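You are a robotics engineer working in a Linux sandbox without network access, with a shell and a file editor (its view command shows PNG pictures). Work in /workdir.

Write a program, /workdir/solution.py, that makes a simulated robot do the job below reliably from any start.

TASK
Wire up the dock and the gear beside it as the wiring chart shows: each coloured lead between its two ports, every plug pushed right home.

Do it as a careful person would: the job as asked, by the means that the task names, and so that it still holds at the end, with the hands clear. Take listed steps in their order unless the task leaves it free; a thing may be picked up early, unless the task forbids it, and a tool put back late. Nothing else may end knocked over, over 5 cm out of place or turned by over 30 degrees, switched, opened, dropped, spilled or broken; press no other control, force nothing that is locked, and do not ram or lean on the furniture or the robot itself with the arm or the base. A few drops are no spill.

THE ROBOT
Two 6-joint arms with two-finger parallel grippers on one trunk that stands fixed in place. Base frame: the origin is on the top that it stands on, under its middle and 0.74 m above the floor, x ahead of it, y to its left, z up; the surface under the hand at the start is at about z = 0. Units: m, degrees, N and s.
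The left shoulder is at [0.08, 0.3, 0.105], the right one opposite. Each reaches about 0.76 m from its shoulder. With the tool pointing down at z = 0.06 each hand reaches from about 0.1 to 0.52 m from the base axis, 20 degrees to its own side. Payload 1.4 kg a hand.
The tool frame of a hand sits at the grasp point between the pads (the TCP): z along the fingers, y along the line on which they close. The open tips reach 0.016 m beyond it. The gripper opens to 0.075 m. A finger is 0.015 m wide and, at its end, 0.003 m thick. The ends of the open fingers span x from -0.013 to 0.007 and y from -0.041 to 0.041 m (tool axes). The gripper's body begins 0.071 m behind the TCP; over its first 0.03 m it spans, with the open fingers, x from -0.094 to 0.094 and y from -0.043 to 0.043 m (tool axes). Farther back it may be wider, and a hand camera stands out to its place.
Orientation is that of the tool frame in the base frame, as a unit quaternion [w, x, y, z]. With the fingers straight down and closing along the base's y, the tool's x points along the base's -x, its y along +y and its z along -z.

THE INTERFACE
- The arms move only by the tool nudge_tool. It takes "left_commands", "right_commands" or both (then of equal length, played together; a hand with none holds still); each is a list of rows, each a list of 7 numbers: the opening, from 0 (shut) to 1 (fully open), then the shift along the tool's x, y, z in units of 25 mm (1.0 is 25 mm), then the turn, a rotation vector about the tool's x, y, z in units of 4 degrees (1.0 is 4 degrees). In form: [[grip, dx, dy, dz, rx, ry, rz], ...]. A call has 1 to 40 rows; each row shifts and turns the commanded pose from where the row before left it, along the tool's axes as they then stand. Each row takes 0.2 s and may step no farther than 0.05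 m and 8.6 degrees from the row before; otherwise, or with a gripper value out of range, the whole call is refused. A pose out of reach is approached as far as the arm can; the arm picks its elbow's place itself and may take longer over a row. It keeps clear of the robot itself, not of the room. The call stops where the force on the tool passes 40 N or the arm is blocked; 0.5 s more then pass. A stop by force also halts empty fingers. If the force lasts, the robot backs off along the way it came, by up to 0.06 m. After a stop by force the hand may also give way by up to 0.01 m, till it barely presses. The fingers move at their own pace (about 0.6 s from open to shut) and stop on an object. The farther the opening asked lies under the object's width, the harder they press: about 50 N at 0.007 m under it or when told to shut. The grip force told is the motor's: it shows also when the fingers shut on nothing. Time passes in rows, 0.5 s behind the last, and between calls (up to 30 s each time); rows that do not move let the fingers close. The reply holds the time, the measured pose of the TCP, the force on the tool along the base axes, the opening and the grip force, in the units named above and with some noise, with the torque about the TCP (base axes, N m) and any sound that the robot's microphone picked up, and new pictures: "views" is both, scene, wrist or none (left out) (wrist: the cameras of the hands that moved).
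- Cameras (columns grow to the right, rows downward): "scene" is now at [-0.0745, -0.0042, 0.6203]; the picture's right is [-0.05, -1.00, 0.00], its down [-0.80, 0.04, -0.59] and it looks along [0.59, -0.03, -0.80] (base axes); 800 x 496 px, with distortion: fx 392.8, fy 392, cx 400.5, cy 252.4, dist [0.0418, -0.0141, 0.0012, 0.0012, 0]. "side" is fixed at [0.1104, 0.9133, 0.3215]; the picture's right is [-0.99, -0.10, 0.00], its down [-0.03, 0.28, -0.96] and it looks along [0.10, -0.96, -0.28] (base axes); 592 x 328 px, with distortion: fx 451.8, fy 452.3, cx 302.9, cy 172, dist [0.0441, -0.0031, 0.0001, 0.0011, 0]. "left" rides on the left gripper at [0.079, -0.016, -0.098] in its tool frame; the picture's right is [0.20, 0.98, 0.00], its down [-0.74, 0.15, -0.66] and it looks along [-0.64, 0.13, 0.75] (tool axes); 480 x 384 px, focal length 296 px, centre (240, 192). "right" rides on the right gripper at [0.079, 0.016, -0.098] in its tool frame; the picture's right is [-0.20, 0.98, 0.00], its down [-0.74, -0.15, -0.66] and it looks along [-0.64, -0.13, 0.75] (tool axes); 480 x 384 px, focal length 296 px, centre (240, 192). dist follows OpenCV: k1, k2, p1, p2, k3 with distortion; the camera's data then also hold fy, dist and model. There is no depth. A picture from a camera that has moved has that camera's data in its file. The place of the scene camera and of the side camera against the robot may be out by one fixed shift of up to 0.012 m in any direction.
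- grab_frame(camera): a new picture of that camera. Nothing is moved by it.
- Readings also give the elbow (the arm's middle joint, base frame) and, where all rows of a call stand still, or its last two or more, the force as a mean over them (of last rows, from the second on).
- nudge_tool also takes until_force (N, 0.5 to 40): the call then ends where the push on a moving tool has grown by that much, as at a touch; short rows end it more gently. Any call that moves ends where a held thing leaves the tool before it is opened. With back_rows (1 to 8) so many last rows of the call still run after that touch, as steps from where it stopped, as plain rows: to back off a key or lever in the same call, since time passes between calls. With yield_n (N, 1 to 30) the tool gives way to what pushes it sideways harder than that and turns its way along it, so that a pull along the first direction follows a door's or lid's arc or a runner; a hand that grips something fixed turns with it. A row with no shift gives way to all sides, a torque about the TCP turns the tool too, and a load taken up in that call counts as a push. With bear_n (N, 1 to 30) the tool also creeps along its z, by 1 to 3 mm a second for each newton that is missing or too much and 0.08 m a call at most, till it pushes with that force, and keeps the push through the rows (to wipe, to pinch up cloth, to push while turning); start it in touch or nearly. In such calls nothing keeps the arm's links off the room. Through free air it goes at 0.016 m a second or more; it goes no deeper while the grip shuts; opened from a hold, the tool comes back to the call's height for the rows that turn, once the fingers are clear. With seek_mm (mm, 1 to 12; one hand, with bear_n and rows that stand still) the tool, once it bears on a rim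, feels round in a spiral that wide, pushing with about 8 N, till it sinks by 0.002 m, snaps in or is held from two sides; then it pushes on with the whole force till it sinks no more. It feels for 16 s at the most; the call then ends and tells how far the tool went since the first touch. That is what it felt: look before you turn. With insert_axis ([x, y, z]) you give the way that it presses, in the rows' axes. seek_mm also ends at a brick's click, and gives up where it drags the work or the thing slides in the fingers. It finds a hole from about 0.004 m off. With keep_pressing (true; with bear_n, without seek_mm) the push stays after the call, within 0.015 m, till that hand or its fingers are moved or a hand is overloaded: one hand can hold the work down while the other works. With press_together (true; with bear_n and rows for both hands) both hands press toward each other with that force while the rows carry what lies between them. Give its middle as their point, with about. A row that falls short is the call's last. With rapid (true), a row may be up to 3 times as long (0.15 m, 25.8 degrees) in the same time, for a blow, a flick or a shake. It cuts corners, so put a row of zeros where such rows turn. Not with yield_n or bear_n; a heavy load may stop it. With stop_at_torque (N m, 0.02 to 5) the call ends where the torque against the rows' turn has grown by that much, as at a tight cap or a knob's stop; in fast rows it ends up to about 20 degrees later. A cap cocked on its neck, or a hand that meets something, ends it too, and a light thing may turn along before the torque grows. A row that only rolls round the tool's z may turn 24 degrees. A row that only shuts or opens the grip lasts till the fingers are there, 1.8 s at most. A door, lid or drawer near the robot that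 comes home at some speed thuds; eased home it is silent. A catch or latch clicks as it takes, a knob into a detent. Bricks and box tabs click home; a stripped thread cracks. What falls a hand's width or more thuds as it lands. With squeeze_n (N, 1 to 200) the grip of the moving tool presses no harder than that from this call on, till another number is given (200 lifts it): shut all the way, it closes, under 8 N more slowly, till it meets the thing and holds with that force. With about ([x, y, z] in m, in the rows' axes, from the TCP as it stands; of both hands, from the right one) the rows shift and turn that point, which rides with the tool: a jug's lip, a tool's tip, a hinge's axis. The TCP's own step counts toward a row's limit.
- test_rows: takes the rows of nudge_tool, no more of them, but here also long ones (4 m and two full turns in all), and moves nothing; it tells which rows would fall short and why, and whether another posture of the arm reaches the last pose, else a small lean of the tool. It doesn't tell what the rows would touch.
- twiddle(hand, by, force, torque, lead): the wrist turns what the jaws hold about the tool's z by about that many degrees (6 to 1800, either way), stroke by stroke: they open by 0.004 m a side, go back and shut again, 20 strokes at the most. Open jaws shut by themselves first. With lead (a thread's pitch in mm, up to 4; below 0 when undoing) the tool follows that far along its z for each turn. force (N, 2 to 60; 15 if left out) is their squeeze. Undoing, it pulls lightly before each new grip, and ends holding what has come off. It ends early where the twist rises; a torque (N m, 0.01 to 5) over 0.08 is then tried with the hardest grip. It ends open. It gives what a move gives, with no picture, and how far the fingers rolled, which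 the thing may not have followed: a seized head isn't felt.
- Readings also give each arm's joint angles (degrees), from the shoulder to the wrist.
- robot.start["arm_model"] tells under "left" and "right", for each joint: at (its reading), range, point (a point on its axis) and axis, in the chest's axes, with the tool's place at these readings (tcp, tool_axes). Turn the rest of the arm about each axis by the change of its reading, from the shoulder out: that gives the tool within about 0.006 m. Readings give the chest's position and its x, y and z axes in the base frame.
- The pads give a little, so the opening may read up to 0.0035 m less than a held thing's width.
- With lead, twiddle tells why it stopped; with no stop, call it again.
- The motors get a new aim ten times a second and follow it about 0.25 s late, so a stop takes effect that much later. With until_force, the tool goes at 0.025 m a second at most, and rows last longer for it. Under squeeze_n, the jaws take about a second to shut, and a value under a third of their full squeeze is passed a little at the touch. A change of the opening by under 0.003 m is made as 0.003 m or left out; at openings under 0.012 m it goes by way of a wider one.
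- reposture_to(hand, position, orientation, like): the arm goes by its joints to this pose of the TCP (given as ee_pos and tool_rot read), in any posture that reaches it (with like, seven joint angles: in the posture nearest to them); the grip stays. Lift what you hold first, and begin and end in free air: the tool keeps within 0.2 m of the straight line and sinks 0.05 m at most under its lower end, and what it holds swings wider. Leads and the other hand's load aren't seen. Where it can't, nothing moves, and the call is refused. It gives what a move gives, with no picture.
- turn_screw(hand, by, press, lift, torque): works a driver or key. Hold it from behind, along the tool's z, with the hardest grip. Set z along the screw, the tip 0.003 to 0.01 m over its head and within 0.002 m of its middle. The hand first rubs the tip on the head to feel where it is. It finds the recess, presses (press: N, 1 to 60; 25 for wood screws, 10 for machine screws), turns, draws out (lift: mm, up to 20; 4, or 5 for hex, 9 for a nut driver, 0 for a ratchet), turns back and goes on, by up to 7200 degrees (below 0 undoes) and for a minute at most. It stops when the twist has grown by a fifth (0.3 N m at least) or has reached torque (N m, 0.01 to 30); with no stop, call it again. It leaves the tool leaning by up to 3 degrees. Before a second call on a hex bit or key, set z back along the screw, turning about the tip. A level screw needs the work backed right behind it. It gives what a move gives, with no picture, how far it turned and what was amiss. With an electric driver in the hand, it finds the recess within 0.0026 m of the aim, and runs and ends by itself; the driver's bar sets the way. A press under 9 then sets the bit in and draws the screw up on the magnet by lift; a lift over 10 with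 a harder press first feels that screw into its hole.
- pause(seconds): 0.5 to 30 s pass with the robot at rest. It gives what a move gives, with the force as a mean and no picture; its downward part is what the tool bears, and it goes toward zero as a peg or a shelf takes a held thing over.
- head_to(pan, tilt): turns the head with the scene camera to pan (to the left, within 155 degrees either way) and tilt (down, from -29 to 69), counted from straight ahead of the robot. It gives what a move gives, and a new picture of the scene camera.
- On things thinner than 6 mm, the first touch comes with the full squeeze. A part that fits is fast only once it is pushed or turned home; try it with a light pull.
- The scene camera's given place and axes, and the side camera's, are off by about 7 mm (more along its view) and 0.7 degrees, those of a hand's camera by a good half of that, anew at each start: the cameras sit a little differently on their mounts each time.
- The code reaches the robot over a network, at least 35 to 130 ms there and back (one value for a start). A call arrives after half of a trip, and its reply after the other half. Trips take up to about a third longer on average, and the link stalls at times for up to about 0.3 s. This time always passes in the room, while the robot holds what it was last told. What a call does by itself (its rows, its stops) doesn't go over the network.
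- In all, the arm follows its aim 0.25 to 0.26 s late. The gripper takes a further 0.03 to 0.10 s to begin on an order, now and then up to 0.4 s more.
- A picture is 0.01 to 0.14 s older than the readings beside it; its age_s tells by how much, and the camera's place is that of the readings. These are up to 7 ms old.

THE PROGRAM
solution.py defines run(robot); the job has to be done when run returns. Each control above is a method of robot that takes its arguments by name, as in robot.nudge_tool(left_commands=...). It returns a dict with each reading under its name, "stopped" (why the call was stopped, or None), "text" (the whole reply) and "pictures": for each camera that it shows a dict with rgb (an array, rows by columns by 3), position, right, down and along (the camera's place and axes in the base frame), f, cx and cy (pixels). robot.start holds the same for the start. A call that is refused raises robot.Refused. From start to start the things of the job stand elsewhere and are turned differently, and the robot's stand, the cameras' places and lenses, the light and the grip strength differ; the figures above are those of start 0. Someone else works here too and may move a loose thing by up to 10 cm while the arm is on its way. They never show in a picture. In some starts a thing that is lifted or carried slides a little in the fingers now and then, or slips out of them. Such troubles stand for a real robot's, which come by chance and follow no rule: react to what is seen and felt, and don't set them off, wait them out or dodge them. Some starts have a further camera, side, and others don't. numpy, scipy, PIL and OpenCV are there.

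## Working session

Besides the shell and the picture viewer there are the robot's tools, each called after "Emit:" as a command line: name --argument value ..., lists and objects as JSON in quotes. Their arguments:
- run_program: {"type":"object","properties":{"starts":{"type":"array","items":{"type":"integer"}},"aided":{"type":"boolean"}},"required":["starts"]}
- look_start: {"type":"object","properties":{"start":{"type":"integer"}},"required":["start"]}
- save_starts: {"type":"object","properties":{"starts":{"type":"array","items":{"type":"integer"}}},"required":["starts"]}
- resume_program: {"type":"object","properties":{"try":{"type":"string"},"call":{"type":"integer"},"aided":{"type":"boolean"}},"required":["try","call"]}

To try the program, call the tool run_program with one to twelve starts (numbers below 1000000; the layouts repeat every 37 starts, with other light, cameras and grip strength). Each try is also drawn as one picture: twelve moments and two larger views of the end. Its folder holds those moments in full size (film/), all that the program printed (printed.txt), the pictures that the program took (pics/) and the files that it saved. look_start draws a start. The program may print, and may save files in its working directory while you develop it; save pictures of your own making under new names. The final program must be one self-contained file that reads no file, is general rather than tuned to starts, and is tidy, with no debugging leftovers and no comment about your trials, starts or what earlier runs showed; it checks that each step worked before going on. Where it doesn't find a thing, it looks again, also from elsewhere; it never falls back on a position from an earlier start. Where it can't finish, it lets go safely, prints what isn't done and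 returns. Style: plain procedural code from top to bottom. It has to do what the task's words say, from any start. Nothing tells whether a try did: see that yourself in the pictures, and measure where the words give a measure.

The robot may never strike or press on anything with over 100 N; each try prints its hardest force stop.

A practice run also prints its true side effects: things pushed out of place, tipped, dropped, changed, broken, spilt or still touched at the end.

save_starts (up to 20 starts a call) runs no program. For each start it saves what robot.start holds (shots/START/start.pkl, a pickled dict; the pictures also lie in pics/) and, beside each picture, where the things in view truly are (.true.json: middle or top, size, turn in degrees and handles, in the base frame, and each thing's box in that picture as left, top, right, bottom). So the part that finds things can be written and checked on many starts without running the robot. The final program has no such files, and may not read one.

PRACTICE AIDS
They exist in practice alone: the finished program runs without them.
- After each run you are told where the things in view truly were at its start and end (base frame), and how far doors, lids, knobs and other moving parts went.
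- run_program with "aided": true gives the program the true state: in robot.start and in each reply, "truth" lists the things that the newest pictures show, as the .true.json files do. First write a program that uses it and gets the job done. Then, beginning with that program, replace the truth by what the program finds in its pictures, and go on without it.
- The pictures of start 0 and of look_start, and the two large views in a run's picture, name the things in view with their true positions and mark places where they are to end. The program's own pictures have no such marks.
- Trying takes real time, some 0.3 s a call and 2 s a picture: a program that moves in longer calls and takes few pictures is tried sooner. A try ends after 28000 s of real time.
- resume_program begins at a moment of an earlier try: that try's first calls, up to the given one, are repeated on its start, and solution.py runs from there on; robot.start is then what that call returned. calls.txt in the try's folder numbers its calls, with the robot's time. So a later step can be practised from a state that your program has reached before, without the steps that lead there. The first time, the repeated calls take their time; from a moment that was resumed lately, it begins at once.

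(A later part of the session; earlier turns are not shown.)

```bash
cd /workdir; cat src/j_find.py src/k_ready.py src/l_plan.py
```

```text
# ---------------------------------------------------------------- finding the loose plugs

def solid_mask(pic, C, hands):
    """The pixels that show the devices, the plugs that are in, the wall, the robot's pole and feet, or these arms."""
    plugged = [[-.04, PORTS[n][3] - .009, .022, 0, PORTS[n][3] + .009, .038] for n in S['home']]
    mask, outlines = np.zeros(pic['rgb'].shape[:2], np.uint8), []
    for box in np.r_[BOXES[:8].clip([-1, -1, 0] * 2), np.reshape(plugged, (-1, 6))]:
        for share in np.arange(4) / 4:
            low, size = box[:3], box[3:] - box[:3]
            corners = low + ((CORNERS + 1) / [2, 8, 2] + [0, share, 0]) * np.minimum(size, [.15, 1, 1])
            if ((corners - C[:3, 3]) @ C[:3, 2]).min() > .01:
                outlines.append(project(pic, C, corners))
    balls = [(c, r - .008) for c, r in zip(*fixed_balls())]
    for hand in hands:
        balls += [(c, max(r - .01, .012)) for c, r in zip(*arm_balls(hand, S['q'][hand], opening(hand)))]
    for side in (-.3, .3):
        plate = apply(S['base'], CORNERS * [.045, .11, 0] + [.06, side, 0])
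        if ((plate - C[:3, 3]) @ C[:3, 2]).min() > .01:
            outlines.append(project(pic, C, plate))
    for centre, radius in balls:
        if (centre - C[:3, 3]) @ C[:3, 2] > radius + .02:
            outlines.append(project(pic, C, centre + radius * GLOBE))
    for points in outlines:
        cv2.fillConvexPoly(mask, cv2.convexHull(np.int32(np.clip(points, -4000, 4000))), 1)
    return mask > 0


def make_view(pic, C, hidden, low, high, cell):
    """A picture with its camera's pose, and for each cell of a map of the desk from low to high the pixel that shows it."""
    xs, ys = np.arange(low[0], high[0], cell), np.arange(low[1], high[1], cell)
    points = np.dstack([*np.meshgrid(xs, ys, indexing='ij'), np.full((len(xs), len(ys)), .006)])
    pixels = np.float32(project(pic, C, points).reshape(len(xs), len(ys), 2))
    pixels[((points - C[:3, 3]) @ C[:3, 2] < .03) | (points[..., 1] < WALL_Y)] = -9
    desk = (points[..., 0] < .005) | (points[..., 1] > DEVICES['speaker'][0]) | (points[..., 1] < DEVICES['power unit'][1])
    return dict(pic=pic, C=C, hidden=hidden, low=np.array(low), cell=cell, pixels=pixels,
                seen=cv2.remap(np.float32(~hidden), pixels, None, cv2.INTER_NEAREST) * desk)


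def desk_map(view, colour):
    return cv2.remap(colour_maps(view['pic'])[colour], view['pixels'], None, cv2.INTER_LINEAR)


def plug_template(size, angle, smear, cell, half):
    """Weights that reward the colour on a plug that lies at this angle, and punish it around the plug."""
    length, width, height = size[:3]
    ends = np.array([[1, 1], [1, -1], [-1, 1], [-1, -1]])

    def drawn(*parts):
        mask = np.zeros((2 * half + 1,) * 2, np.uint8)
        for points, high in parts:
            points = np.array(points) @ about(2, angle)[:2, :2].T
            points = np.r_[points + smear * high / 2, points - smear * high / 2][:, ::-1] / cell + half
            cv2.fillConvexPoly(mask, cv2.convexHull(np.int32(points * 16)), 1, cv2.LINE_8, 4)
        return mask
    rear = -length / 2
    body = drawn((ends * [length / 2 - .002, width / 2 - .002], height * .8))
    relief = drawn(([[rear, .003], [rear, -.003], [rear - .01, .0012], [rear - .01, -.0012]], .004)) & ~body
    ring = drawn((ends * [length / 2 + .008, width / 2 + .005], height)) & ~drawn(
        (ends * [length / 2 + .001, width / 2 + .0005], height), (ends * [.01, .005] + [rear - .008, 0], .008))
    front = drawn((ends * [.004, .004] + [length / 2 + .006, 0], 0)) & ring
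    return np.float32(.75 * body / body.sum() + .25 * relief / max(relief.sum(), 1) - .8 * ring / ring.sum() - .2 * front / max(front.sum(), 1))


def lying(place, angle, size):
    """The pose of a plug that lies on the desk with the middle of its body at this place."""
    return frame([place[0], place[1], size[2] / 2], about(2, angle)) @ frame([size[0] / 2, 0, 0])


def middle(P):
    return apply(P, [-.014, 0, 0])


def trace_cord(view, colour, P, steps=12):
    """Points along the cord from the plug on, 8 mm apart, and how clearly a thin line of its colour shows at each."""
    shown, at, angle, points, marks = colour_maps(view['pic'])[colour], apply(P, [-.038, 0, 0])[:2], np.radians(heading(-P[:, 0])), [], []
    for _ in range(steps):
        angles = angle + np.radians(np.arange(-40, 41, 5))
        ways = np.c_[np.cos(angles), np.sin(angles)]
        spots = at + ways[:, None, None] * np.array([.004, .008, .012, .016])[:, None, None] + (ways @ [[0, 1], [-1, 0]])[:, None, None] * np.c_[[0, -.007, .007]]
        pixels = project(view['pic'], view['C'], np.insert(spots, 2, .003, axis=3))
        seen = cv2.remap(shown, np.float32(pixels)[None], None, cv2.INTER_LINEAR).reshape(len(angles), 4, 3).mean(1)
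        ridge = seen[:, 0] - .5 * seen[:, 1:].mean(1) - .5 * seen[:, 1:].max(1)
        best = np.argmax(ridge - .25 * (angles - angle) ** 2)
        at, angle = at + .008 * ways[best], angles[best]
        points.append(at)
        marks.append(ridge[best])
    return np.array(points), np.array(marks)


def find_plugs(view, colour, most=8):
    """The plugs of this colour that lie in the view, the surest first."""
    size, cell, C = plug_size(colour), view['cell'], view['C']
    half, reach = round(.036 / cell), round(.008 / cell)
    shown = np.pad(desk_map(view, colour), half + reach)
    blobs, found = cv2.GaussianBlur(shown, (0, 0), .004 / cell), []
    blobs = (blobs - np.maximum(0, 2 * cv2.GaussianBlur(shown, (0, 0), .014 / cell) - .7))[half + reach:-half - reach, half + reach:-half - reach]
    blobs *= view['seen']
    for _ in range(most):
        _, peak, _, (j, i) = cv2.minMaxLoc(blobs)
        if peak < .35:
            break
        cv2.circle(blobs, (j, i), round(.014 / cell), 0, -1)
        place = view['low'] + np.array([i, j]) * cell
        smear, best = (place - C[:2, 3]) / (C[2, 3] - .006), (-1,)
        for angle in range(0, 360, 15):
            scores = cv2.matchTemplate(shown[i:i + 2 * (half + reach) + 1, j:j + 2 * (half + reach) + 1], plug_template(size, angle, smear, cell, half), cv2.TM_CCORR)
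            _, score, _, at = cv2.minMaxLoc(scores)
            best = max(best, (score, angle, at))
        if best[0] > .35:
            P = lying(place + (np.array(best[2][::-1]) - reach) * cell, best[1], size)
            fit = fit_plug(view['pic'], C, colour, P, (.005, .005, 0, 0, 0, .2), view['hidden'])
            if fit:
                cord, marks = trace_cord(view, colour, fit['P'])
                sure = best[0] - 1.5 * fit['miss'] + .4 * min(marks[:6].mean(), .6) - .5 * max(0, .9 - fit['share'])
                found.append(dict(colour=colour, P=fit['P'], sure=sure, cord=cord, marks=marks, view=view))
    found = sorted([plug for plug in found if plug['sure'] > .35], key=lambda plug: -plug['sure'])
    return [plug for n, plug in enumerate(found) if all(np.linalg.norm(middle(plug['P']) - middle(other['P'])) > .014 for other in found[:n])]


def covered(view, points, colours):
    """How surely each of these places shows a lead of one of the colours."""
    pixels = project(view['pic'], view['C'], points)
    return np.max([sample(colour_maps(view['pic'])[colour], pixels) for colour in colours], 0) * ~sample(view['hidden'], pixels)


def clutter(plug, side=.009):
    """The area, in square millimetres, of cords and other plugs that lie on the plug or where the fingers come down beside it."""
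    view, P, size = plug['view'], plug['P'], plug_size(plug['colour'])
    local = np.mgrid[-.032:size[3]:.001, -size[1] / 2 - side:size[1] / 2 + side:.001, 0:1].reshape(3, -1).T
    beside = abs(local[:, 1]) > size[1] / 2
    local[:, 2] = np.where(beside, .003 - size[2] / 2, size[2] / 2)
    points = apply(P, local[~beside | (local[:, 0] < -.004)])
    body, relief, scale = plug_distances(view['pic'], view['C'], P, size, project(view['pic'], view['C'], points))
    outside = np.minimum(body, relief) > .002 * scale + 1
    others = covered(view, points, [colour for colour in COLOURS if colour not in (plug['colour'], 'black')])
    alike = covered(view, points, [plug['colour'], 'black']) * outside * (abs((points - P[:3, 3]) @ P[:3, 1]) > size[1] / 2)
    return int((np.maximum(others, alike) > .65).sum())


def read_chart(pic, C):
    """The two ports of each colour, from the twelve wires that leave the chart's drawing of the devices; None if they aren't clearly seen."""
    ys, readings = np.arange(.18, -.28, -.001), []
    for z in np.arange(.175, .235, .003):
        pixels = project(pic, C, np.c_[np.full(len(ys), .19 + .3 * (z - .1)), ys, np.full(len(ys), z)])
        line = cv2.blur(cv2.remap(pic['rgb'], np.float32(pixels)[None], None, cv2.INTER_LINEAR).astype(np.float32), (3, 1))
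        ink = 1 - line[0] / (cv2.morphologyEx(line, cv2.MORPH_CLOSE, np.ones((1, 19)))[0] + 1)
        depth = ink.max(1)
        wires = np.flatnonzero((depth == cv2.dilate(depth[None], np.ones((1, 15)))[0]) & (depth > .3))
        wires = wires[np.diff(wires, prepend=-9) > 7]
        if len(wires) == len(PORTS):
            unlike = cdist(ink[wires], np.repeat(INKS, 2, 0), 'cosine')
            ports, ends = linear_sum_assignment(unlike)
            pairs = np.sort(np.argsort(ends).reshape(-1, 2)).tolist()
            if unlike[ports, ends].max() < .04 and all(PORTS[a][2] == PORTS[b][2] for a, b in pairs):
                readings.append(pairs)
    best = max(readings, key=readings.count, default=None)
    return dict(zip(COLOURS, best)) if readings.count(best) >= max(3, .7 * len(readings)) else None


# ---------------------------------------------------------------- getting ready: the row, the chart and the hands' errors

PARKS = (  # outward bearing, lean and elbow, each kind leaving another part of the desk in view
    ((15, -32, 80), (0, -32, 80)), ((100, 10, 85), (70, 0, 85), (-40, -25, 95), (-20, -25, 95)), ((-45, -25, 95), (-20, -25, 95)))


def park(hand, variant=0):
    """Raises the arm out of the scene camera's view as far as the room lets it."""
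    for bearing, lean, elbow in PARKS[variant % 3] + PARKS[0]:
        q = np.radians([-bearing, lean, elbow, 80, 90, 0])
        if np.abs(q - S['aim'][hand]).max() < .02:
            return True
        if clearance(hand, q, OPEN) > .012 and travel(hand, q, OPEN):
            anchor(hand)
            return True
    return False


def look_round(pan, tilt):
    """A picture from the scene camera, and that camera's pose."""
    pic = note(S['robot'].head_to(pan=float(pan), tilt=float(tilt)))['pictures']['scene']
    return pic, S['base'] @ camera_read(pic)


def row_bearing():
    return heading(apply(inv(S['base']), [0, -.05, 0]))


def locate_row():
    best, score = find_row(S['pic']['scene'])
    for pan, tilt in ((0, 50), (-20, 50), (20, 50), (0, 42)):
        if score > .52:
            break
        best, score = max((best, score), find_row(look_round(pan, tilt)[0]), key=lambda found: found[1])
    place_row(best)
    return score > .4


def learn_wiring():
    for variant, (turn, tilt) in enumerate(((0, 40), (8, 32), (-8, 45), (0, 25), (15, 40), (-15, 35))):
        for hand in HANDS:
            park(hand, variant // 3)
        S['wiring'] = read_chart(*look_round(row_bearing() + turn, tilt))
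        if S['wiring']:
            return True
    return False


def survey_row(hand):
    """Calibrates the hand from views of the fronts and of its own fingertips."""
    shoulder = S['arm'][hand]['points'][0, 1]
    centre = np.clip(shoulder + (-.05 if hand == 'left' else .05), -.33, .17)
    views = ((-.17, 0, .08, 0, 20), (-.11, .1, .07, 0, 25), (-.11, 0, .07, 30, 28), (-.07, -.05, .055, 0, 40), (-.11, -.1, .07, -25, 25),
             (-.11, -.1, .07, 50, 25), (-.13, .05, .07, -15, 25), (-.12, -.2, .07, 10, 25), (-.12, .15, .07, -10, 25), (-.09, .03, .06, 10, 33))
    known = False
    for x, y, z, yaw, tilt in views:
        q = joints_for(hand, frame([x, centre + y, z], tool_rot(yaw, tilt)))
        if q is not None and clearance(hand, q, OPEN) > .025 and travel(hand, q, OPEN, look=True):
            known = sight_fingers(hand)
            sight_row(hand, .025, (.012, .06), 5)
        if known and len(S['fixes'][hand]) >= 5:
            break
    return len(S['fixes'][hand]) >= 2


def bare_spots(view, radius):
    """The places of the view's map with nothing but desk within this radius."""
    taken = np.max([desk_map(view, colour) for colour in COLOURS], 0) > .4
    room = cv2.distanceTransform(np.uint8(np.pad(~taken & (view['seen'] > 0), 1)), cv2.DIST_L2, 3)[1:-1, 1:-1] * view['cell']
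    return view['low'] + np.argwhere(room > radius) * view['cell']


def touch_desk(hand, view, near):
    """Sets the shut fingertips down on a bare spot near this place, to learn the height of the desk."""
    spots, shoulder = bare_spots(view, .028), S['arm'][hand]['points'][0, :2]
    for spot in spots[np.argsort(np.linalg.norm(spots - near, axis=1))[:3000:150]]:
        T = frame([*spot, .016], tool_rot(heading(spot - shoulder), 0))
        q = joints_for(hand, shifted(T, dz=.025))
        if q is not None and clearance(hand, q, .004) > .015 and travel(hand, q, .004):
            break
    else:
        return
    slide(hand, shifted(T, dz=.01), hold=3)
    free, pressed = force(hand)[2], []
    for height in np.arange(.008, -.016, -.002):
        if not slide(hand, shifted(T, dz=height), hold=3):
            break
        pressed.append((force(hand)[2] - free, S['q'][hand]))
        if pressed[-1][0] > 11:
            S['touches'][hand].append((S['q'][hand], [0, 0, .016], -pressed[-1][0] * GIVE))
            break
    slide(hand, shifted(T, dz=.04))
    calibrate(hand)


def get_ready():
    if not locate_row():
        return 'the row of devices was not found'
    for hand in HANDS:
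        anchor(hand)
    if not learn_wiring():
        return 'the wiring chart could not be read'
    view = desk_view(0)
    for hand in HANDS:
        if not survey_row(hand):
            return f'the {hand} hand does not see the ports'
        shoulder = S['arm'][hand]['points'][0, 1]
        for y in (.08, -.14):
            touch_desk(hand, view, (-.2, np.clip(shoulder + y * (1 if hand == 'left' else -1), -.45, .42)))
        park(hand)
    return None


def desk_view(variant):
    """The desk as the scene camera sees it with the arms out of the way."""
    park('left', variant)
    park('right', variant + variant // 3)
    pic, C = look_round(.6 * row_bearing() + (0, 15, -15, 0)[variant % 4], 60 - 4 * (variant % 2))
    return make_view(pic, C, solid_mask(pic, C, HANDS), (S['base'][0, 3] + .04, WALL_Y), (.1, .65), .002)


# ---------------------------------------------------------------- planning grips

GRIPS = ((45, .027), (47, .032), (38, .027), (30, .027))  # the tool's tilt, and how far its TCP lies behind the body's front
CORD = (.028, .004, .004, 0)


def reachable(hand, T, width, least=.003):
    """The joints for this pose if the arm is clear of things there, or None."""
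    q = joints_for(hand, T)
    return q if q is not None and clearance(hand, q, width, -least - .002, loaded=False) > least else None


def grip_pose(P, width, back, tilt, roll=0., turn=0., above=.0012):
    """The tool's pose around a lying plug, opened to this width, with its lowest fingertip just above the desk."""
    lean = about(2, heading(P[:, 0]) + turn) @ about(0, roll)
    R, tips, axis = lean @ tool_rot(0, tilt), FINGER[0] + [0, width / 2, 0], apply(P, [-back, 0, 0])
    lowest = (np.r_[tips, tips * [1, -1, 1]] @ R[2]).min()
    return frame(axis + lean[:, 2] * (above - lowest - axis[2]) / lean[2, 2], R)


def over(T, height=.03):
    """The pose from which the tool comes down to T, in the plane between its fingers."""
    up = np.array([0, 0, 1]) - T[2, 1] * T[:3, 1]
    return shifted(T, *up * height)


def can_grip(hand, T, width, least=.003):
    return all(reachable(hand, pose, width, least) is not None for pose in (T, over(T)))


def port_pose(port, x=0., y=0., z=0.):
    return frame([x, PORTS[port][3] + y, PORT_Z + z])


def can_insert(hand, port, load, width, least=.003):
    return all(reachable(hand, port_pose(port, x, 0, z) @ inv(load), width, least) is not None for x, z in ((0, 0), (-.05, .015)))


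def serves(hand, port):
    return any(reachable(hand, port_pose(port, -.035, 0, .011) @ frame(R=tool_rot(0, tilt)), .02) is not None for tilt in (47, 32))


def free_ports(colour):
    return [port for port in S['wiring'][colour] if port not in S['home']]


def direct_plans(plug, P, hands=HANDS):
    """The grips with which one hand can take the plug from the desk straight into a port, the nearest hand and port first."""
    size = plug_size(plug['colour'])

    def stretch(hand, port):
        shoulder = S['arm'][hand]['points'][0]
        return abs(PORTS[port][3] - shoulder[1]) + .3 * np.linalg.norm(P[:3, 3] - shoulder) + .3 * abs(PORTS[port][3] - P[1, 3])
    for hand, port in sorted([(hand, port) for hand in hands for port in plug['ports']], key=lambda pair: stretch(*pair)):
        for tilt, back in GRIPS:
            width = size[1] + .011
            T = grip_pose(P, width, back, tilt)
            if can_grip(hand, T, width) and can_insert(hand, port, inv(T) @ P, size[1] + .005, .0035):
                yield dict(hand=hand, port=port, T=T, width=width)
                break


def lifting_grips(hand, P, size, above=.0012):
    """The grips from above with which the hand can take a plug or a cord, the plainest first."""
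    options = [(abs(roll) + abs(tilt - 5) / 3 + (.011 - spare) * 2000, spare, roll, tilt, turn) for spare in (.011, .007) for turn in (0, 180)
               for roll in (0, 12, -12, 23, -23, 33, -33) for tilt in (5, 25, -20) if abs(roll) < 30 or size[1] < .015]
    for _, spare, roll, tilt, turn in sorted(options):
        width = size[1] * np.cos(np.radians(roll)) + size[2] * abs(np.sin(np.radians(roll))) / 2 + spare
        T = grip_pose(P, width, .014 + .008 * np.sin(np.radians(tilt)) * np.cos(np.radians(turn)), tilt, roll, turn, above)
        if can_grip(hand, T, width, .0015):
            yield T, width
```

```bash
cd /workdir; cat src/m_take.py src/n_insert.py src/o_run.py
```

```text
# ---------------------------------------------------------------- taking and moving loose plugs

def hand_view(hand, centre, reach):
    pic, C = S['pic'][hand], camera(hand)
    hidden = finger_mask(hand) | solid_mask(pic, C, [HANDS[hand == 'left']])
    return make_view(pic, C, hidden, centre[:2] - reach, centre[:2] + reach, .001)


def look_at(hand, place, yaw, variant=0):
    """Takes a picture of this place of the desk from close above, if possible along the heading yaw."""
    bearing = heading(place - S['arm'][hand]['points'][0])
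    yaw = bearing + np.clip(wrap(yaw - bearing), -95, 95)
    poses = [(turn, tilt, ahead, z) for tilt, ahead, z in ((10, .02, .05), (0, .01, .05), (15, .05, .07), (25, .075, .075), (-15, -.01, .065))
             for turn in np.roll([yaw, (yaw + bearing) / 2, bearing, 0, bearing + 50, bearing - 50], -variant)]
    for turn, tilt, ahead, z in poses:
        T = frame([place[0], place[1], z], about(2, turn)) @ frame([-ahead, 0, 0], tool_rot(0, tilt))
        if travel(hand, reachable(hand, T, OPEN, .008), OPEN, look=True):
            return hand_view(hand, place, .12)
    return None


def look_closely(hand, plug):
    """The plug as the hand's camera shows it from close by, or None if it isn't there."""
    for variant in (0, 1, 2):
        place = middle(plug['P'])
        view = look_at(hand, place, heading(plug['P'][:, 0]), variant)
        found = find_plugs(view, plug['colour']) if view else []
        if found:
            plug = {**plug, **max(found, key=lambda seen: min(seen['sure'], .7) - 6 * np.linalg.norm(middle(seen['P']) - place))}
            if np.linalg.norm(middle(plug['P']) - place) < .035 and plug['sure'] > .5:
                return plug
        elif variant:
            break
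    return None


def let_go(hand, width, rise=.03):
    """Opens the fingers to this width and lifts them off."""
    S['load'].pop(hand, None)
    follow(hand, [], width, hold=3)
    slide(hand, over(tool(hand), rise))


def take(hand, T, width):
    """Comes down to T with the fingers open and shuts them; gives the width of what they hold."""
    if not travel(hand, joints_for(hand, over(T)), width, hold=1):
        return None
    if slide(hand, over(T, .006), hold=2, step=.012):
        creep(hand, T, hold=1)
    follow(hand, [], 0, hold=5)
    return opening(hand)


def fits(width, size):
    return width is not None and -.003 < width - size < .0008


def bare_places(colour, view, near):
    """Bare spots of the desk within the reach of the lead's cord, from the nearest on."""
    spots = bare_spots(view, .022)
    spots = spots[(spots[:, 0] < -.08) & (spots[:, 0] > -.33) & (spots[:, 1] < .5)]
    for port in set(S['wiring'][colour]) & set(S['home']):
        spots = spots[np.linalg.norm(spots - [-.04, PORTS[port][3]], axis=1) < .28]
    while len(spots):
        spot = spots[np.argmin(np.linalg.norm(spots - near[:2], axis=1))]
        spots = spots[np.linalg.norm(spots - spot, axis=1) > .03]
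        yield spot


def put_away(hand, colour, view):
    """Lays down whatever the hand still holds, on a bare spot if it can get to one."""
    ends = np.r_[FINGER[0], apply(S['load'][hand], [[.012, 0, -.003], [0, 0, -.007], [-.028, 0, -.007]])]
    R = tool_rot(heading(tool(hand)[:, 1]) - 90, 38)
    for spot in islice(bare_places(colour, view, tool(hand)[:3, 3]), 20):
        T = frame([*spot, .002 - (ends @ R[2]).min()], R)
        if can_grip(hand, T, .025) and travel(hand, joints_for(hand, over(T))):
            slide(hand, T, step=.02)
            break
    else:
        slide(hand, shifted(tool(hand), dz=.012 - apply(tool(hand), ends)[:, 2].min()), step=.02)
    let_go(hand, .028)


def carry(hand, P, T, width, goal):
    """Grips the plug at T and sets it on the desk at goal, still held; true if that worked."""
    held, there = take(hand, T, width), goal @ inv(P) @ T
    if held is not None and held > .008:
        S['load'][hand] = inv(T) @ P
        if slide(hand, over(T, .025)) and travel(hand, joints_for(hand, over(there, .025))):
            return slide(hand, there, hold=1, step=.02) and opening(hand) > .008
        slide(hand, shifted(tool(hand), dz=T[2, 3] + .002 - tool(hand)[2, 3]))
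    return False


def regrip_plan(hand, plug, view):
    """A grip from above, a better pose for the plug on the desk, and the direct plan from there; None if there are none."""
    colour, P, size = plug['colour'], plug['P'], plug_size(plug['colour'])
    grips = [(T, width) for T, width in islice(lifting_grips(hand, P, size), 8) if T[:3, 1] @ P[:3, 1] > 0]
    if grips and any(serves(hand, port) for port in plug['ports']):
        for spot in [middle(P)] * int(P[0, 3] < -.06) + list(islice(bare_places(colour, view, middle(P)), 25)):
            for angle in sorted(range(-90, 91, 18), key=lambda angle: abs(wrap(angle - heading(P[:, 0])))):
                goal = lying(spot, angle, size)
                for plan in direct_plans(plug, goal, [hand]):
                    for T, width in grips:
                        if can_grip(hand, goal @ inv(P) @ T, width):
                            return T, width, goal, plan
    return None


def take_in_two_grips(hand, plug, T, width, goal, plan):
    """Moves the plug to goal, and changes the grip there with the fingers loosely round it, since its cord would swing it back."""
    if not carry(hand, plug['P'], T, width, goal):
        return None
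    follow(hand, [], opening(hand) + .004, hold=2)
    slide(hand, shifted(plan['T'], dz=.0005), hold=2)
    creep(hand, plan['T'], hold=1)
    follow(hand, [], 0, hold=3)
    return opening(hand)


def pass_on(hand, plug, view):
    """Lays the plug nearer to its port, where a hand that serves this port can take it; gives its new pose, or None."""
    colour, P, size = plug['colour'], plug['P'], plug_size(plug['colour'])
    grips = list(islice(lifting_grips(hand, P, size), 6))
    front = np.array([-.17, min([PORTS[port][3] for port in plug['ports']], key=lambda y: abs(y - P[1, 3]))])
    for spot in islice(bare_places(colour, view, front), 80 if grips else 0):
        for angle in sorted(range(-90, 91, 30), key=abs):
            goal = lying(spot, angle, size)
            for T, width in grips:
                if can_grip(hand, goal @ inv(P) @ T, width) and any(direct_plans(plug, goal)):
                    done = carry(hand, P, T, width, goal)
                    let_go(hand, width)
                    return goal if done else None
    return None


def drag_cord(hand, plug):
    """Pinches the cord behind the plug and draws the plug out into the open; gives where the plug should then lie, or None."""
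    cord, others = plug['cord'], [colour for colour in COLOURS if colour != plug['colour']]
    for n in sorted(range(2, len(cord) - 1), key=lambda n: n - 12 * min(plug['marks'][n], .5)):
        piece = lying(cord[n], heading(cord[n - 1] - cord[n + 1]), CORD)
        if covered(plug['view'], apply(piece, CORNERS * [.005, .006, 0] - [.014, 0, 0]), others).mean() > .2:
            continue
        for T, width in islice(lifting_grips(hand, piece, CORD, -.001), 3):
            for angle in sorted(range(0, 360, 30), key=lambda angle: abs(wrap(angle - heading([-.25, .5 * (.05 - cord[n, 1])] - cord[n] * [1, 0])))):
                way = about(2, angle)[:, 0]
                there = shifted(T, *way * (.09 + .008 * n))
                if can_grip(hand, there, width, .01) or can_grip(hand, there, width, .0015) and there[0, 3] < -.08:
                    held = take(hand, T, width)
                    done = held is not None and held > .0012 and slide(hand, over(T, .015)) and slide(hand, over(there, .015), step=.02)
                    let_go(hand, .02)
                    return lying(there[:2, 3] - way[:2] * (.03 + .008 * n), angle + 180, plug_size(plug['colour'])) if done else None
    return None


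# ---------------------------------------------------------------- plugging in
# S['load'] holds a held plug's pose in the tool's frame.
# S['skew'] takes the hand's pose as its joints read to its pose as its camera last saw it against the fronts.

PLAY = np.array([.004, .008, .008, .026, .024, .02])  # a joint follows its order evenly once it has run this far one way
FLEX = .0012  # how much deeper the plug's end reads under a light push
PECKS = ((0, .3), (0, -.7), (0, 1.3), (0, -1.7), (0, 2.3), (1.1, .3), (-1.1, .3), (0, -2.7), (0, 3.3), (1.1, -.9), (-1.1, -.9), (1.1, 1.5), (-1.1, 1.5))


def gripped(T, P):
    """Where the tool that shut at T holds a plug that lay at P: midway between the fingers and square to them."""
    L = inv(T) @ P
    ahead, across = L[:3, 0] * [1, 0, 1] / np.hypot(L[0, 0], L[2, 0]), [0, np.sign(L[1, 1]), 0]
    return frame(L[:3, 3] * [1, 0, 1], np.c_[ahead, across, np.cross(ahead, across)])


def correct_by_sight(hand):
    """Renews the skew from the hand's newest picture; true if the fronts were found in it."""
    fix = locate_camera(S['pic'][hand], S['skew'] @ camera(hand), .006, (.002, .008), 2)
    if fix:
        S['skew'] = fix['C'] @ inv(camera(hand))
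    return fix is not None


def rear_rise(hand, colour):
    """How much higher than thought the held plug's rear edge shows in the hand's newest picture; None if it doesn't show."""
    pic, size = S['pic'][hand], plug_size(colour)
    ys, zs = np.linspace(-1, 1, 15) * (size[1] / 2 - .0016), np.arange(.007, -.007, -.0001)
    points = [(ROUNDING - size[0], y, z - size[2] / 2) for y in ys for z in zs]
    pixels = project(pic, S['mount'][hand], apply(S['load'][hand], points))
    shown = cv2.remap(colour_maps(pic)[colour], np.float32(pixels)[None], None, cv2.INTER_LINEAR).reshape(len(ys), -1)
    hidden = sample(finger_mask(hand, True), pixels).reshape(len(ys), -1)
    edges = []
    for line, behind in zip(shown, hidden):
        drops = [n for n in np.flatnonzero((line[:-1] > .5) & (line[1:] <= .5)) if 15 <= n < len(zs) - 15]
        edges += [zs[n] for n in drops if line[n - 15:n].mean() > .7 and line[n:n + 15].mean() < .3 and not behind[n - 5:n + 5].any()][:1]
    edges = np.array(edges)
    support = (abs(edges[:, None] - edges) < .0003).sum(1)
    return None if support.max(initial=0) < 2 else float(np.median(edges[abs(edges - edges[support.argmax()]) < .0003]))


def tip_place(hand, port):
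    """Where the end of the held plug is, counted from the middle of the port's mouth."""
    return apply(inv(port_pose(port)) @ S['skew'] @ tool(hand) @ S['load'][hand], [PLUGS[PORTS[port][2]][3], 0, 0])


def tip_joints(hand, port, x, y, z):
    """The joint readings that put the end of the held plug at this place."""
    P = inv(S['skew']) @ port_pose(port, x - PLUGS[PORTS[port][2]][3], y, z)
    q = joints_for(hand, P @ inv(S['load'][hand]), S['q'][hand], -3)
    return S['q'][hand] if q is None else q


def press(hand, port, push, q=None, **options):
    """Orders the soft joints so far beyond q that the plug's end pushes into the port with this force; gives its depth."""
    q = S['q'][hand] if q is None else q
    T, axes, points = forward(S['arm'][hand], q)
    lever = jacobian(axes, points, apply(T @ S['load'][hand], [PLUGS[PORTS[port][2]][3], 0, 0]))[0]
    follow(hand, [q + lever * push / STIFFNESS], **options)
    return tip_place(hand, port)[0]


def line_up(hand, port, x, y, z, look=False):
    """Brings the plug's end near this place, with every joint running the way that it will run into the port."""
    near, far = tip_joints(hand, port, x, y, z), tip_joints(hand, port, x - .005, y, z)
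    follow(hand, [far + np.sign(far - near) * PLAY, near], hold=1, look=look)
    if look:
        correct_by_sight(hand)


def advance(hand, port, depths, y, z):
    """Goes on through these depths, allowing for the present lag of the joints."""
    lag = S['aim'][hand] - S['q'][hand]
    follow(hand, [tip_joints(hand, port, x, y, z) + lag for x in depths], hold=1)


def slide_load(hand, by):
    """Takes the held plug to stand out farther by so much, along the line on which the camera sees its rear edge."""
    ray = apply(S['load'][hand], [-.026, 0, -.006]) - S['mount'][hand][:3, 3]
    S['load'][hand] = shifted(S['load'][hand], *ray * by / (ray @ S['load'][hand][:3, 0]))


def feel_front(hand, port):
    """Presses the plug's end on the front above the socket, and so learns how far the plug stands out of the fingers."""
    line_up(hand, port, -.007, 0, .006, look=True)
    depths = [-1, press(hand, port, 5)]
    while len(depths) < 7 and depths[-1] - depths[-2] > .0012:
        depths.append(press(hand, port, 8))
    draw_back(hand, port, depths[-1] - .005)
    slide_load(hand, FLEX - depths[-1])


def peck(hand, port, y, z, look=False):
    """Sets the plug's end straight against this place of the front and presses lightly; true if it sinks in."""
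    line_up(hand, port, -.004, y, z, look)
    advance(hand, port, [-.003, -.0015], y, z)
    advance(hand, port, [-.0005, .001, .0025], y, z)
    return press(hand, port, 8) > FLEX + .0015


def find_hole(hand, port):
    """Pecks round the socket's place till the plug's end sinks in."""
    feel_front(hand, port)
    for n, (y, z) in enumerate(PECKS):
        if peck(hand, port, y / 1000, z / 1000, look=not n):
            return True
        draw_back(hand, port, -.004)
    return False


def draw_back(hand, port, x):
    """Eases off the push, and draws the plug's end straight back to this depth."""
    at = tip_place(hand, port)
    follow(hand, [tip_joints(hand, port, depth, at[1], at[2]) for depth in (at[0] - .002, x)], step=.008)


def snapped():
    return any('snap' in sound or 'click' in sound for sound in S['heard'])


def push_home(hand, port):
    """Pushes the plug in harder and harder till it snaps, and then eases off; true if it snapped."""
    across = tip_place(hand, port)[1:]
    for push in (10, 13, 16, 19, 22, 22, 24, 24):
        press(hand, port, push, tip_joints(hand, port, tip_place(hand, port)[0], *across))
        if snapped():
            break
    for push, back in ((15, 0), (4, .002), (0, 0)):
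        press(hand, port, push, tip_joints(hand, port, tip_place(hand, port)[0] - back, *across))
    return snapped()


def plug_in(hand, colour, port):
    """Takes the plug that the hand holds to the port and pushes it home; true if it went in."""
    size = plug_size(colour)
    before = port_pose(port, -.07, 0, .022) @ inv(S['load'][hand])
    views = [frame(before[:3, 3] + [back, 0, 0], tool_rot(0, tilt)) for tilt in (22, 30, 38) for back in (0, -.02)]
    if not any(travel(hand, reachable(hand, T, size[1], .008), look=True) for T in views) or not fits(opening(hand), size[1]):
        return False
    sight_row(hand)
    anchor(hand)
    rise = rear_rise(hand, colour) or .0005
    S['load'][hand] = S['load'][hand] @ frame([0, 0, rise])
    slide_load(hand, .0015 + 4 * max(0, rise - .001))
    if not can_insert(hand, port, S['load'][hand], size[1], .001):
        return False
    S['skew'], S['heard'] = np.eye(4), []
    slide(hand, port_pose(port, -size[3] - .02, 0, .01) @ inv(S['load'][hand]))
    if find_hole(hand, port) and push_home(hand, port):
        return True
    draw_back(hand, port, -.025)
    return False


def leave_plug(hand, colour, port):
    """Opens the fingers round a plug that is in, and draws them away."""
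    S['load'].pop(hand, None)
    follow(hand, [], plug_size(colour)[1] + .008, hold=3)
    slide(hand, tool(hand) @ frame([0, 0, -.04]), step=.015)
    S['home'][port] = colour


# ---------------------------------------------------------------- the job

def best_hand(plug):
    """The hand that can plug it in directly, or else after a change of grip, or else one that can at least move it."""
    colour, P = plug['colour'], plug['P']

    def effort(hand):
        grips = list(islice(lifting_grips(hand, P, plug_size(colour)), 8))
        ahead = any(T[:3, 1] @ P[:3, 1] > 0 for T, _ in grips) and any(serves(hand, port) for port in plug['ports'])
        return (not grips) + (not ahead) + abs(np.linalg.norm((P[:3, 3] - S['arm'][hand]['points'][0])[:2]) - .27)
    return next((plan['hand'] for plan in direct_plans(plug, P)), None) or min(HANDS, key=effort)


def wire(plug, view):
    """Gets one plug into a free port of its lead, after moving it to a handier place if need be; true if it went in."""
    colour, size = plug['colour'], plug_size(plug['colour'])
    for _ in range(4):
        hand = best_hand(plug)
        park(HANDS[hand == 'left'])
        plug = look_closely(hand, plug)
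        if plug is None:
            return False
        P, plan = plug['P'], next(direct_plans(plug, plug['P'], [hand]), None)
        steps = None if plan else regrip_plan(hand, plug, view)
        if plan:
            held = take(hand, plan['T'], plan['width'])
        elif steps:
            held, (P, plan) = take_in_two_grips(hand, plug, *steps), steps[2:]
        else:
            P = pass_on(hand, plug, view)
            P = drag_cord(hand, plug) if P is None else P
            plug = plug if P is None else dict(plug, P=P)
            continue
        if not fits(held, size[1]):
            let_go(hand, plan['width'])
            plug = dict(plug, P=P)
            continue
        S['load'][hand] = gripped(tool(hand), P)
        slide(hand, over(plan['T'], .04))
        if plug_in(hand, colour, plan['port']):
            leave_plug(hand, colour, plan['port'])
            return True
        put_away(hand, colour, view)
        return False
    return False


def ports_for(plug, plugs):
    """The ports that this plug may go to: of two plugs side by side the left one takes the left port, or the cord would loop."""
    ports, P = free_ports(plug['colour']), plug['P']
    mates = [inv(P) @ other['P'] for other in plugs if other['colour'] == plug['colour'] and other is not plug and other['sure'] > .5]
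    mates = [M for M in mates if M[0, 0] > .3 and np.linalg.norm(M[:2, 3]) < .16]
    return [ports[int(mates[0][1, 3] > 0)]] if mates and len(ports) == 2 else ports


def choose_plug(view, misses):
    """The plug to do next: leads near the devices first, a lead that is begun before others, and what has failed last."""
    plugs = [plug for colour in COLOURS if free_ports(colour) for plug in find_plugs(view, colour)[:len(free_ports(colour)) + 1]]
    for plug in plugs:
        plug['ports'] = ports_for(plug, plugs)

    def rank(plug):
        colour, at = plug['colour'], middle(plug['P'])
        failed = sum(.1 + .3 * (np.linalg.norm(place - at) < .025) for other, place in misses if other == colour)
        return failed - at[0] - .3 * (len(free_ports(colour)) == 1) + .1 * len(plug['ports']) + max(0, .7 - plug['sure']) * 2
    return min(plugs, key=rank, default=None)


def wire_all(rounds=45):
    misses, variant = [], 0
    for _ in range(rounds):
        if len(S['home']) == len(PORTS):
            return
        view = desk_view(variant)
        plug = choose_plug(view, misses)
        if plug and wire(plug, view):
            variant = 0
        else:
            variant += 1
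            misses += [(plug['colour'], middle(plug['P']))] if plug else []
```

```bash
cd /workdir; cat src/x_dbg.py src/y_trace.py src/t2.py src/t3.py; cat dev/st.py; cat lg; cat dev/rl.py; ls dev
```

```text
import pickle, glob, time, sys
np.set_printoptions(precision=4, suppress=True, linewidth=170)
LOG = []
OUT = open('dbg.txt', 'w')
def say(*a): print(len(LOG) - 1 + S.get('call0', 0), *a, file=OUT, flush=True)
def slim(o):
    if isinstance(o, dict): return {k: slim(v) for k, v in o.items() if k not in ('rgb', 'maps', 'view', 'robot', 'reply', 'pic')}
    if isinstance(o, (list, tuple)): return type(o)(slim(v) for v in o)
    return o
_note = note
def note(reply):
    r = dict(reply); r['pictures'] = slim(reply['pictures'])
    r['state'] = pickle.dumps(slim({k: v for k, v in S.items() if k not in ('told', 'fixes')})); r['nfix'] = {h: len(f) for h, f in S['fixes'].items()}; r['aim'] = dict(S.get('aim', {})); LOG.append(r)
    for l in reply['text'].split('\n'):
        k = l.split(':')[0]
        if not (l == 'heard: snap' or k.startswith(('left_', 'right_', 'chest', 'head', 'time', 'picture')) or 'joints allow' in k or 'so far' in k): say('   >>', l[:300])
    return _note(reply)
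def show(h, tag=''):
    T = tool(h); r = S['reply']; R = T[:3, :3]
    say(tag, 'p', (T[:3, 3] * 1000).round(1), 'tilt %.1f roll %.1f yaw %.1f' % tuple(np.degrees([np.arcsin(-R[2, 0]), np.arcsin(R[2, 1]), np.arctan2(-R[0, 1], R[1, 1])])), 'F', r[h + '_contact_force'], 'w', r[h + '_width'], r[h + '_gripper_force'])
def done():
    pickle.dump(dict(log=LOG, S=slim(S)), open('log.pkl', 'wb'))
def restore(robot, run):
    D = pickle.load(open(glob.glob(f'/workdir/runs/{run:03d}_*')[0] + '/log.pkl', 'rb'))
    i = min(range(len(D['log'])), key=lambda i: abs(D['log'][i]['time'] - robot.start['time'])); r = D['log'][i]
    S.update(D['S']); S.update(pickle.loads(r['state'])); S.update(robot=robot, pic={}); S['call0'] = i + S.get('call0', 0)
    S['fixes'] = {h: f[:r['nfix'][h]] for h, f in S['fixes'].items()}
    note(robot.start)
def desc(P):
    R = P[:3, :3]; return '%s yaw %.1f pitch %.1f roll %.1f' % ((P[:3, 3] * 1000).round(1), heading(R[:, 0]), np.degrees(np.arcsin(R[2, 0])), np.degrees(np.arcsin(R[2, 1])))
def tr(name='plug'):
    return [(t['centre'], t.get('yaw'), t.get('tilt')) for t in S['reply'].get('truth', []) if name in t['name']]
def _fmt(v):
    if isinstance(v, np.ndarray) and v.shape == (4, 4): return desc(v)
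    if isinstance(v, dict) and 'P' in v: return '%s %s sure %.2f' % (v.get('colour'), desc(v['P']), v.get('sure', -1))
    if isinstance(v, dict): return 'dict'
    if isinstance(v, float): return '%.4f' % v
    if isinstance(v, list): return 'list%d' % len(v)
    return str(v)[:60]
def _trace(name, after=None):
    f = globals()[name]
    def g(*a, **k):
        t0 = time.process_time(); r = f(*a, **k)
        say(name, *[_fmt(x) for x in a if not isinstance(x, (np.ndarray, dict, list))], '->', _fmt(r), after(r, *a, **k) if after else '', 't %.0f' % S['reply']['time'], 'cpu %.1f' % (time.process_time() - t0) if time.process_time() - t0 > 3 else '')
        return r
    globals()[name] = g
def true_plugs(colour):
    out = []
    for t in S['reply'].get('truth', []):
        if t['name'] == colour + ' plug': out.append((np.round(apply(S['base'], t['centre']) * 1000).astype(int).tolist(), t.get('yaw', 0) + 90, t.get('tilt')))
    return out
_trace('get_ready'); _trace('choose_plug', lambda r, v, m: r and r['ports']); _trace('pass_on'); _trace('carry'); _trace('take_in_two_grips',lambda r,h,p,T,w,g,pl:desc(g)+' off %s'%(gap(pl['T'],tool(h))[:3]*1000).round(1)); _trace('put_away'); _trace('drag_cord'); _trace('plug_in')
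_trace('look_closely', lambda r, h, p: 'clutter %s' % (r and clutter(r)))
_trace('take', lambda r, h, T, w: 'off %s F %s' % ((gap(T, tool(h))[:3] * 1000).round(1), force(h).round(0)))
_trace('rear_rise', lambda r, h, c: 'tilt %.1f tcp in plug %s' % (np.degrees(np.arcsin(S['load'][h][2, 0])), (inv(S['load'][h])[:3, 3] * 1000).round(1)))
_follow = follow
TRACK = []
def follow(h, joints, *a, **k):
    r = _follow(h, joints, *a, **k)
    if TRACK: TRACK.append('%s%s' % ((tip_place(h, TRACK[0]) * 1000).round(1), '' if r else 'STOP'))
    return r
_peck = peck
def peck(h, port, y, z, **k):
    TRACK[:] = [port]; r = _peck(h, port, y, z, **k); say('  peck %.1f %.1f' % (y * 1e3, z * 1e3), *TRACK[1:], force(h).round(0)); TRACK.clear(); return r
_ff = feel_front
def feel_front(h, port):
    TRACK[:] = [port]; _ff(h, port); say('  feel', *TRACK[1:]); TRACK.clear()
_ph = push_home
def push_home(h, port):
    TRACK[:] = [port]; r = _ph(h, port); say('  push', r, *TRACK[1:]); TRACK.clear(); return r
_cbs = correct_by_sight
def correct_by_sight(h):
    a = S['skew'] @ tool(h) @ S['load'][h]; r = _cbs(h); say('  sight', r, (gap(a, S['skew'] @ tool(h) @ S['load'][h])[:3] * 1000).round(1)); return r
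def run(robot):
    begin(robot)
    try:
        if get_ready() is None: wire_all(22)
        for hand in HANDS: park(hand)
        print('home', sorted(S['home']))
    finally: done()
def run(robot):
    restore(robot, 21)
    try: wire_all(4)
    finally: done()
import sys; sys.path.insert(0,'/workdir/dev')
from rl import *
exec(lib())
import time
np.set_printoptions(precision=4, suppress=True, linewidth=170)
_C={}
def state(run,i):
    """S as it was just after call i"""
    if run not in _C: _C.clear(); _C[run]=loadrun(run)
    log,S0=_C[run]; r=log[i]
    S.clear(); S.update(S0); S.update(pickle.loads(r['state'])); S['pic']={}
    S['fixes']={h:f[:r['nfix'][h]] for h,f in S0['fixes'].items()}
    r=dict(r); r['pictures']={c:pic(log[i],c) for c in r['pictures']}; note(r); return log
def scene_view():
    p=S['pic']['scene']; C=S['base']@camera_read(p)
    return make_view(p, C, solid_mask(p, C, HANDS), (S['base'][0, 3] + .04, WALL_Y), (.1, .65), .002)
def desc(P):
    R = P[:3, :3]; return '%s yaw %.1f pitch %.1f roll %.1f' % ((P[:3, 3] * 1000).round(1), heading(R[:, 0]), np.degrees(np.arcsin(R[2, 0])), np.degrees(np.arcsin(R[2, 1])))
def draw_plug(im,p,C,P,size,col=(0,255,255),k=1):
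    c=project(p,C,apply(P,CORNERS*np.array(size[:3])/2-[size[0]/2,0,0])); f=lambda q:tuple(np.int32(((q if 'dist' in p else np.array([479,383])-q)+.5)*k*16))
    for i in range(8):
        for j in (1,2,4):
            if i&j==0: cv2.line(im,f(c[i]),f(c[i|j]),col,1,cv2.LINE_AA,4)
    t=project(p,C,apply(P,[[0,0,0],[size[3],0,0]])); cv2.line(im,f(t[0]),f(t[1]),col,1,cv2.LINE_AA,4)
#!/bin/bash
# lg RUN_START [from to]  compact log
d=$(ls -d /workdir/runs/$(printf %03d ${1%_*})_start${1#*_})
awk -v a=${2:-0} -v b=${3:-99999} '$1>=a && $1<=b' $d/dbg.txt | grep -v " sight True" | sed -e 's/ pitch -\?0.0 roll -\?0.0//; s/  */ /g; s/\[ /[/g; s/ \]/]/g; s/\.\]/]/g; s/\. / /g; s/ t [0-9]* *$//' | cut -c1-${W:-170}
import glob,pickle,cv2,numpy as np,sys,os
sys.path.insert(0,'/workdir/dev')
from mont import *
def rundir(n):
    n=str(n)
    return f"/workdir/runs/{int(n.split('_')[0]):03d}_start{n.split('_')[1]}" if '_' in n else sorted(glob.glob(f'/workdir/runs/{int(n):03d}_*'))[0]
def loadrun(n):
    d=rundir(n); D=pickle.load(open(d+'/log.pkl','rb')); log=D['log']
    for cam in ('left','right','scene','side'):
        fs=sorted(glob.glob(f'{d}/pics/*_{cam}.png'),key=lambda f:int(os.path.basename(f).split('_')[0])); rs=[r for r in log if cam in r['pictures']]
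        for r,f in zip(rs[::-1],fs[::-1]): r['pictures'][cam]['file']=f
    log=[dict(pictures={})]*D['S'].get('call0',0)+log
    return log,D['S']
def pic(r,cam=None):
    cam=cam or [c for c in r['pictures']][0]
    p=dict(r['pictures'][cam]); p['rgb']=cv2.imread(p['file'])[...,::-1].copy(); return p
def up(p): return np.ascontiguousarray(p['rgb'][...,::-1] if 'dist' in p else p['rgb'][::-1,::-1,::-1])
def lib():
    return ''.join(open(f).read() for f in sorted(glob.glob('/workdir/src/[a-w]_*.py')))
if __name__=='__main__':
    # run cols scale [crop=x0,y0,x1,y1] idx...
    log,_=loadrun(sys.argv[1]); cols=int(sys.argv[2]); sc=float(sys.argv[3]); a=sys.argv[4:]; crop=None
    if a[0].startswith('crop='): crop=list(map(int,a[0][5:].split(','))); a=a[1:]
    idx=[]
    for t in a: idx+=list(range(int(t.split('-')[0]),int(t.split('-')[-1])+1))
    ims=[]
    for i in idx:
        if i>=len(log): continue
        for c in log[i]['pictures']:
            im=up(pic(log[i],c))
            if crop and c in('left','right'): im=im[crop[1]:crop[3],crop[0]:crop[2]]
            k=sc*.6 if c=='scene' and len(idx)>4 and any(cc!='scene' for j in idx if j<len(log) for cc in log[j]['pictures']) else sc
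            ims.append(lab(cv2.resize(im,None,fx=k,fy=k,interpolation=cv2.INTER_CUBIC if k>1 else cv2.INTER_AREA),f'{i} {c[0]}'))
    mont(ims,cols,'/workdir/v/a.png'); print(len(ims))
ba.pkl
ba.py
base.py
bk.py
cal1.py
cal2.py
cal3.pkl
cal3.py
cal4.py
cal5.py
cal6.pkl
cal6.py
cal7.py
chart2.py
det1.py
exp.py
fing.pkl
fing.py
fing2.py
geo.py
heads.py
ins.py
jl.py
kin.py
mont.py
ov1.py
ov2.py
ov3.py
park.py
pf1.py
pf2.py
plan1.py
plot.py
pu.py
reach.py
rl.py
rowloc.py
rows.pkl
rr.py
sc1.py
sc2.py
sc3.py
sc4.py
st.py
stiff.py
stiff2.py
tq.py
wm.py
```

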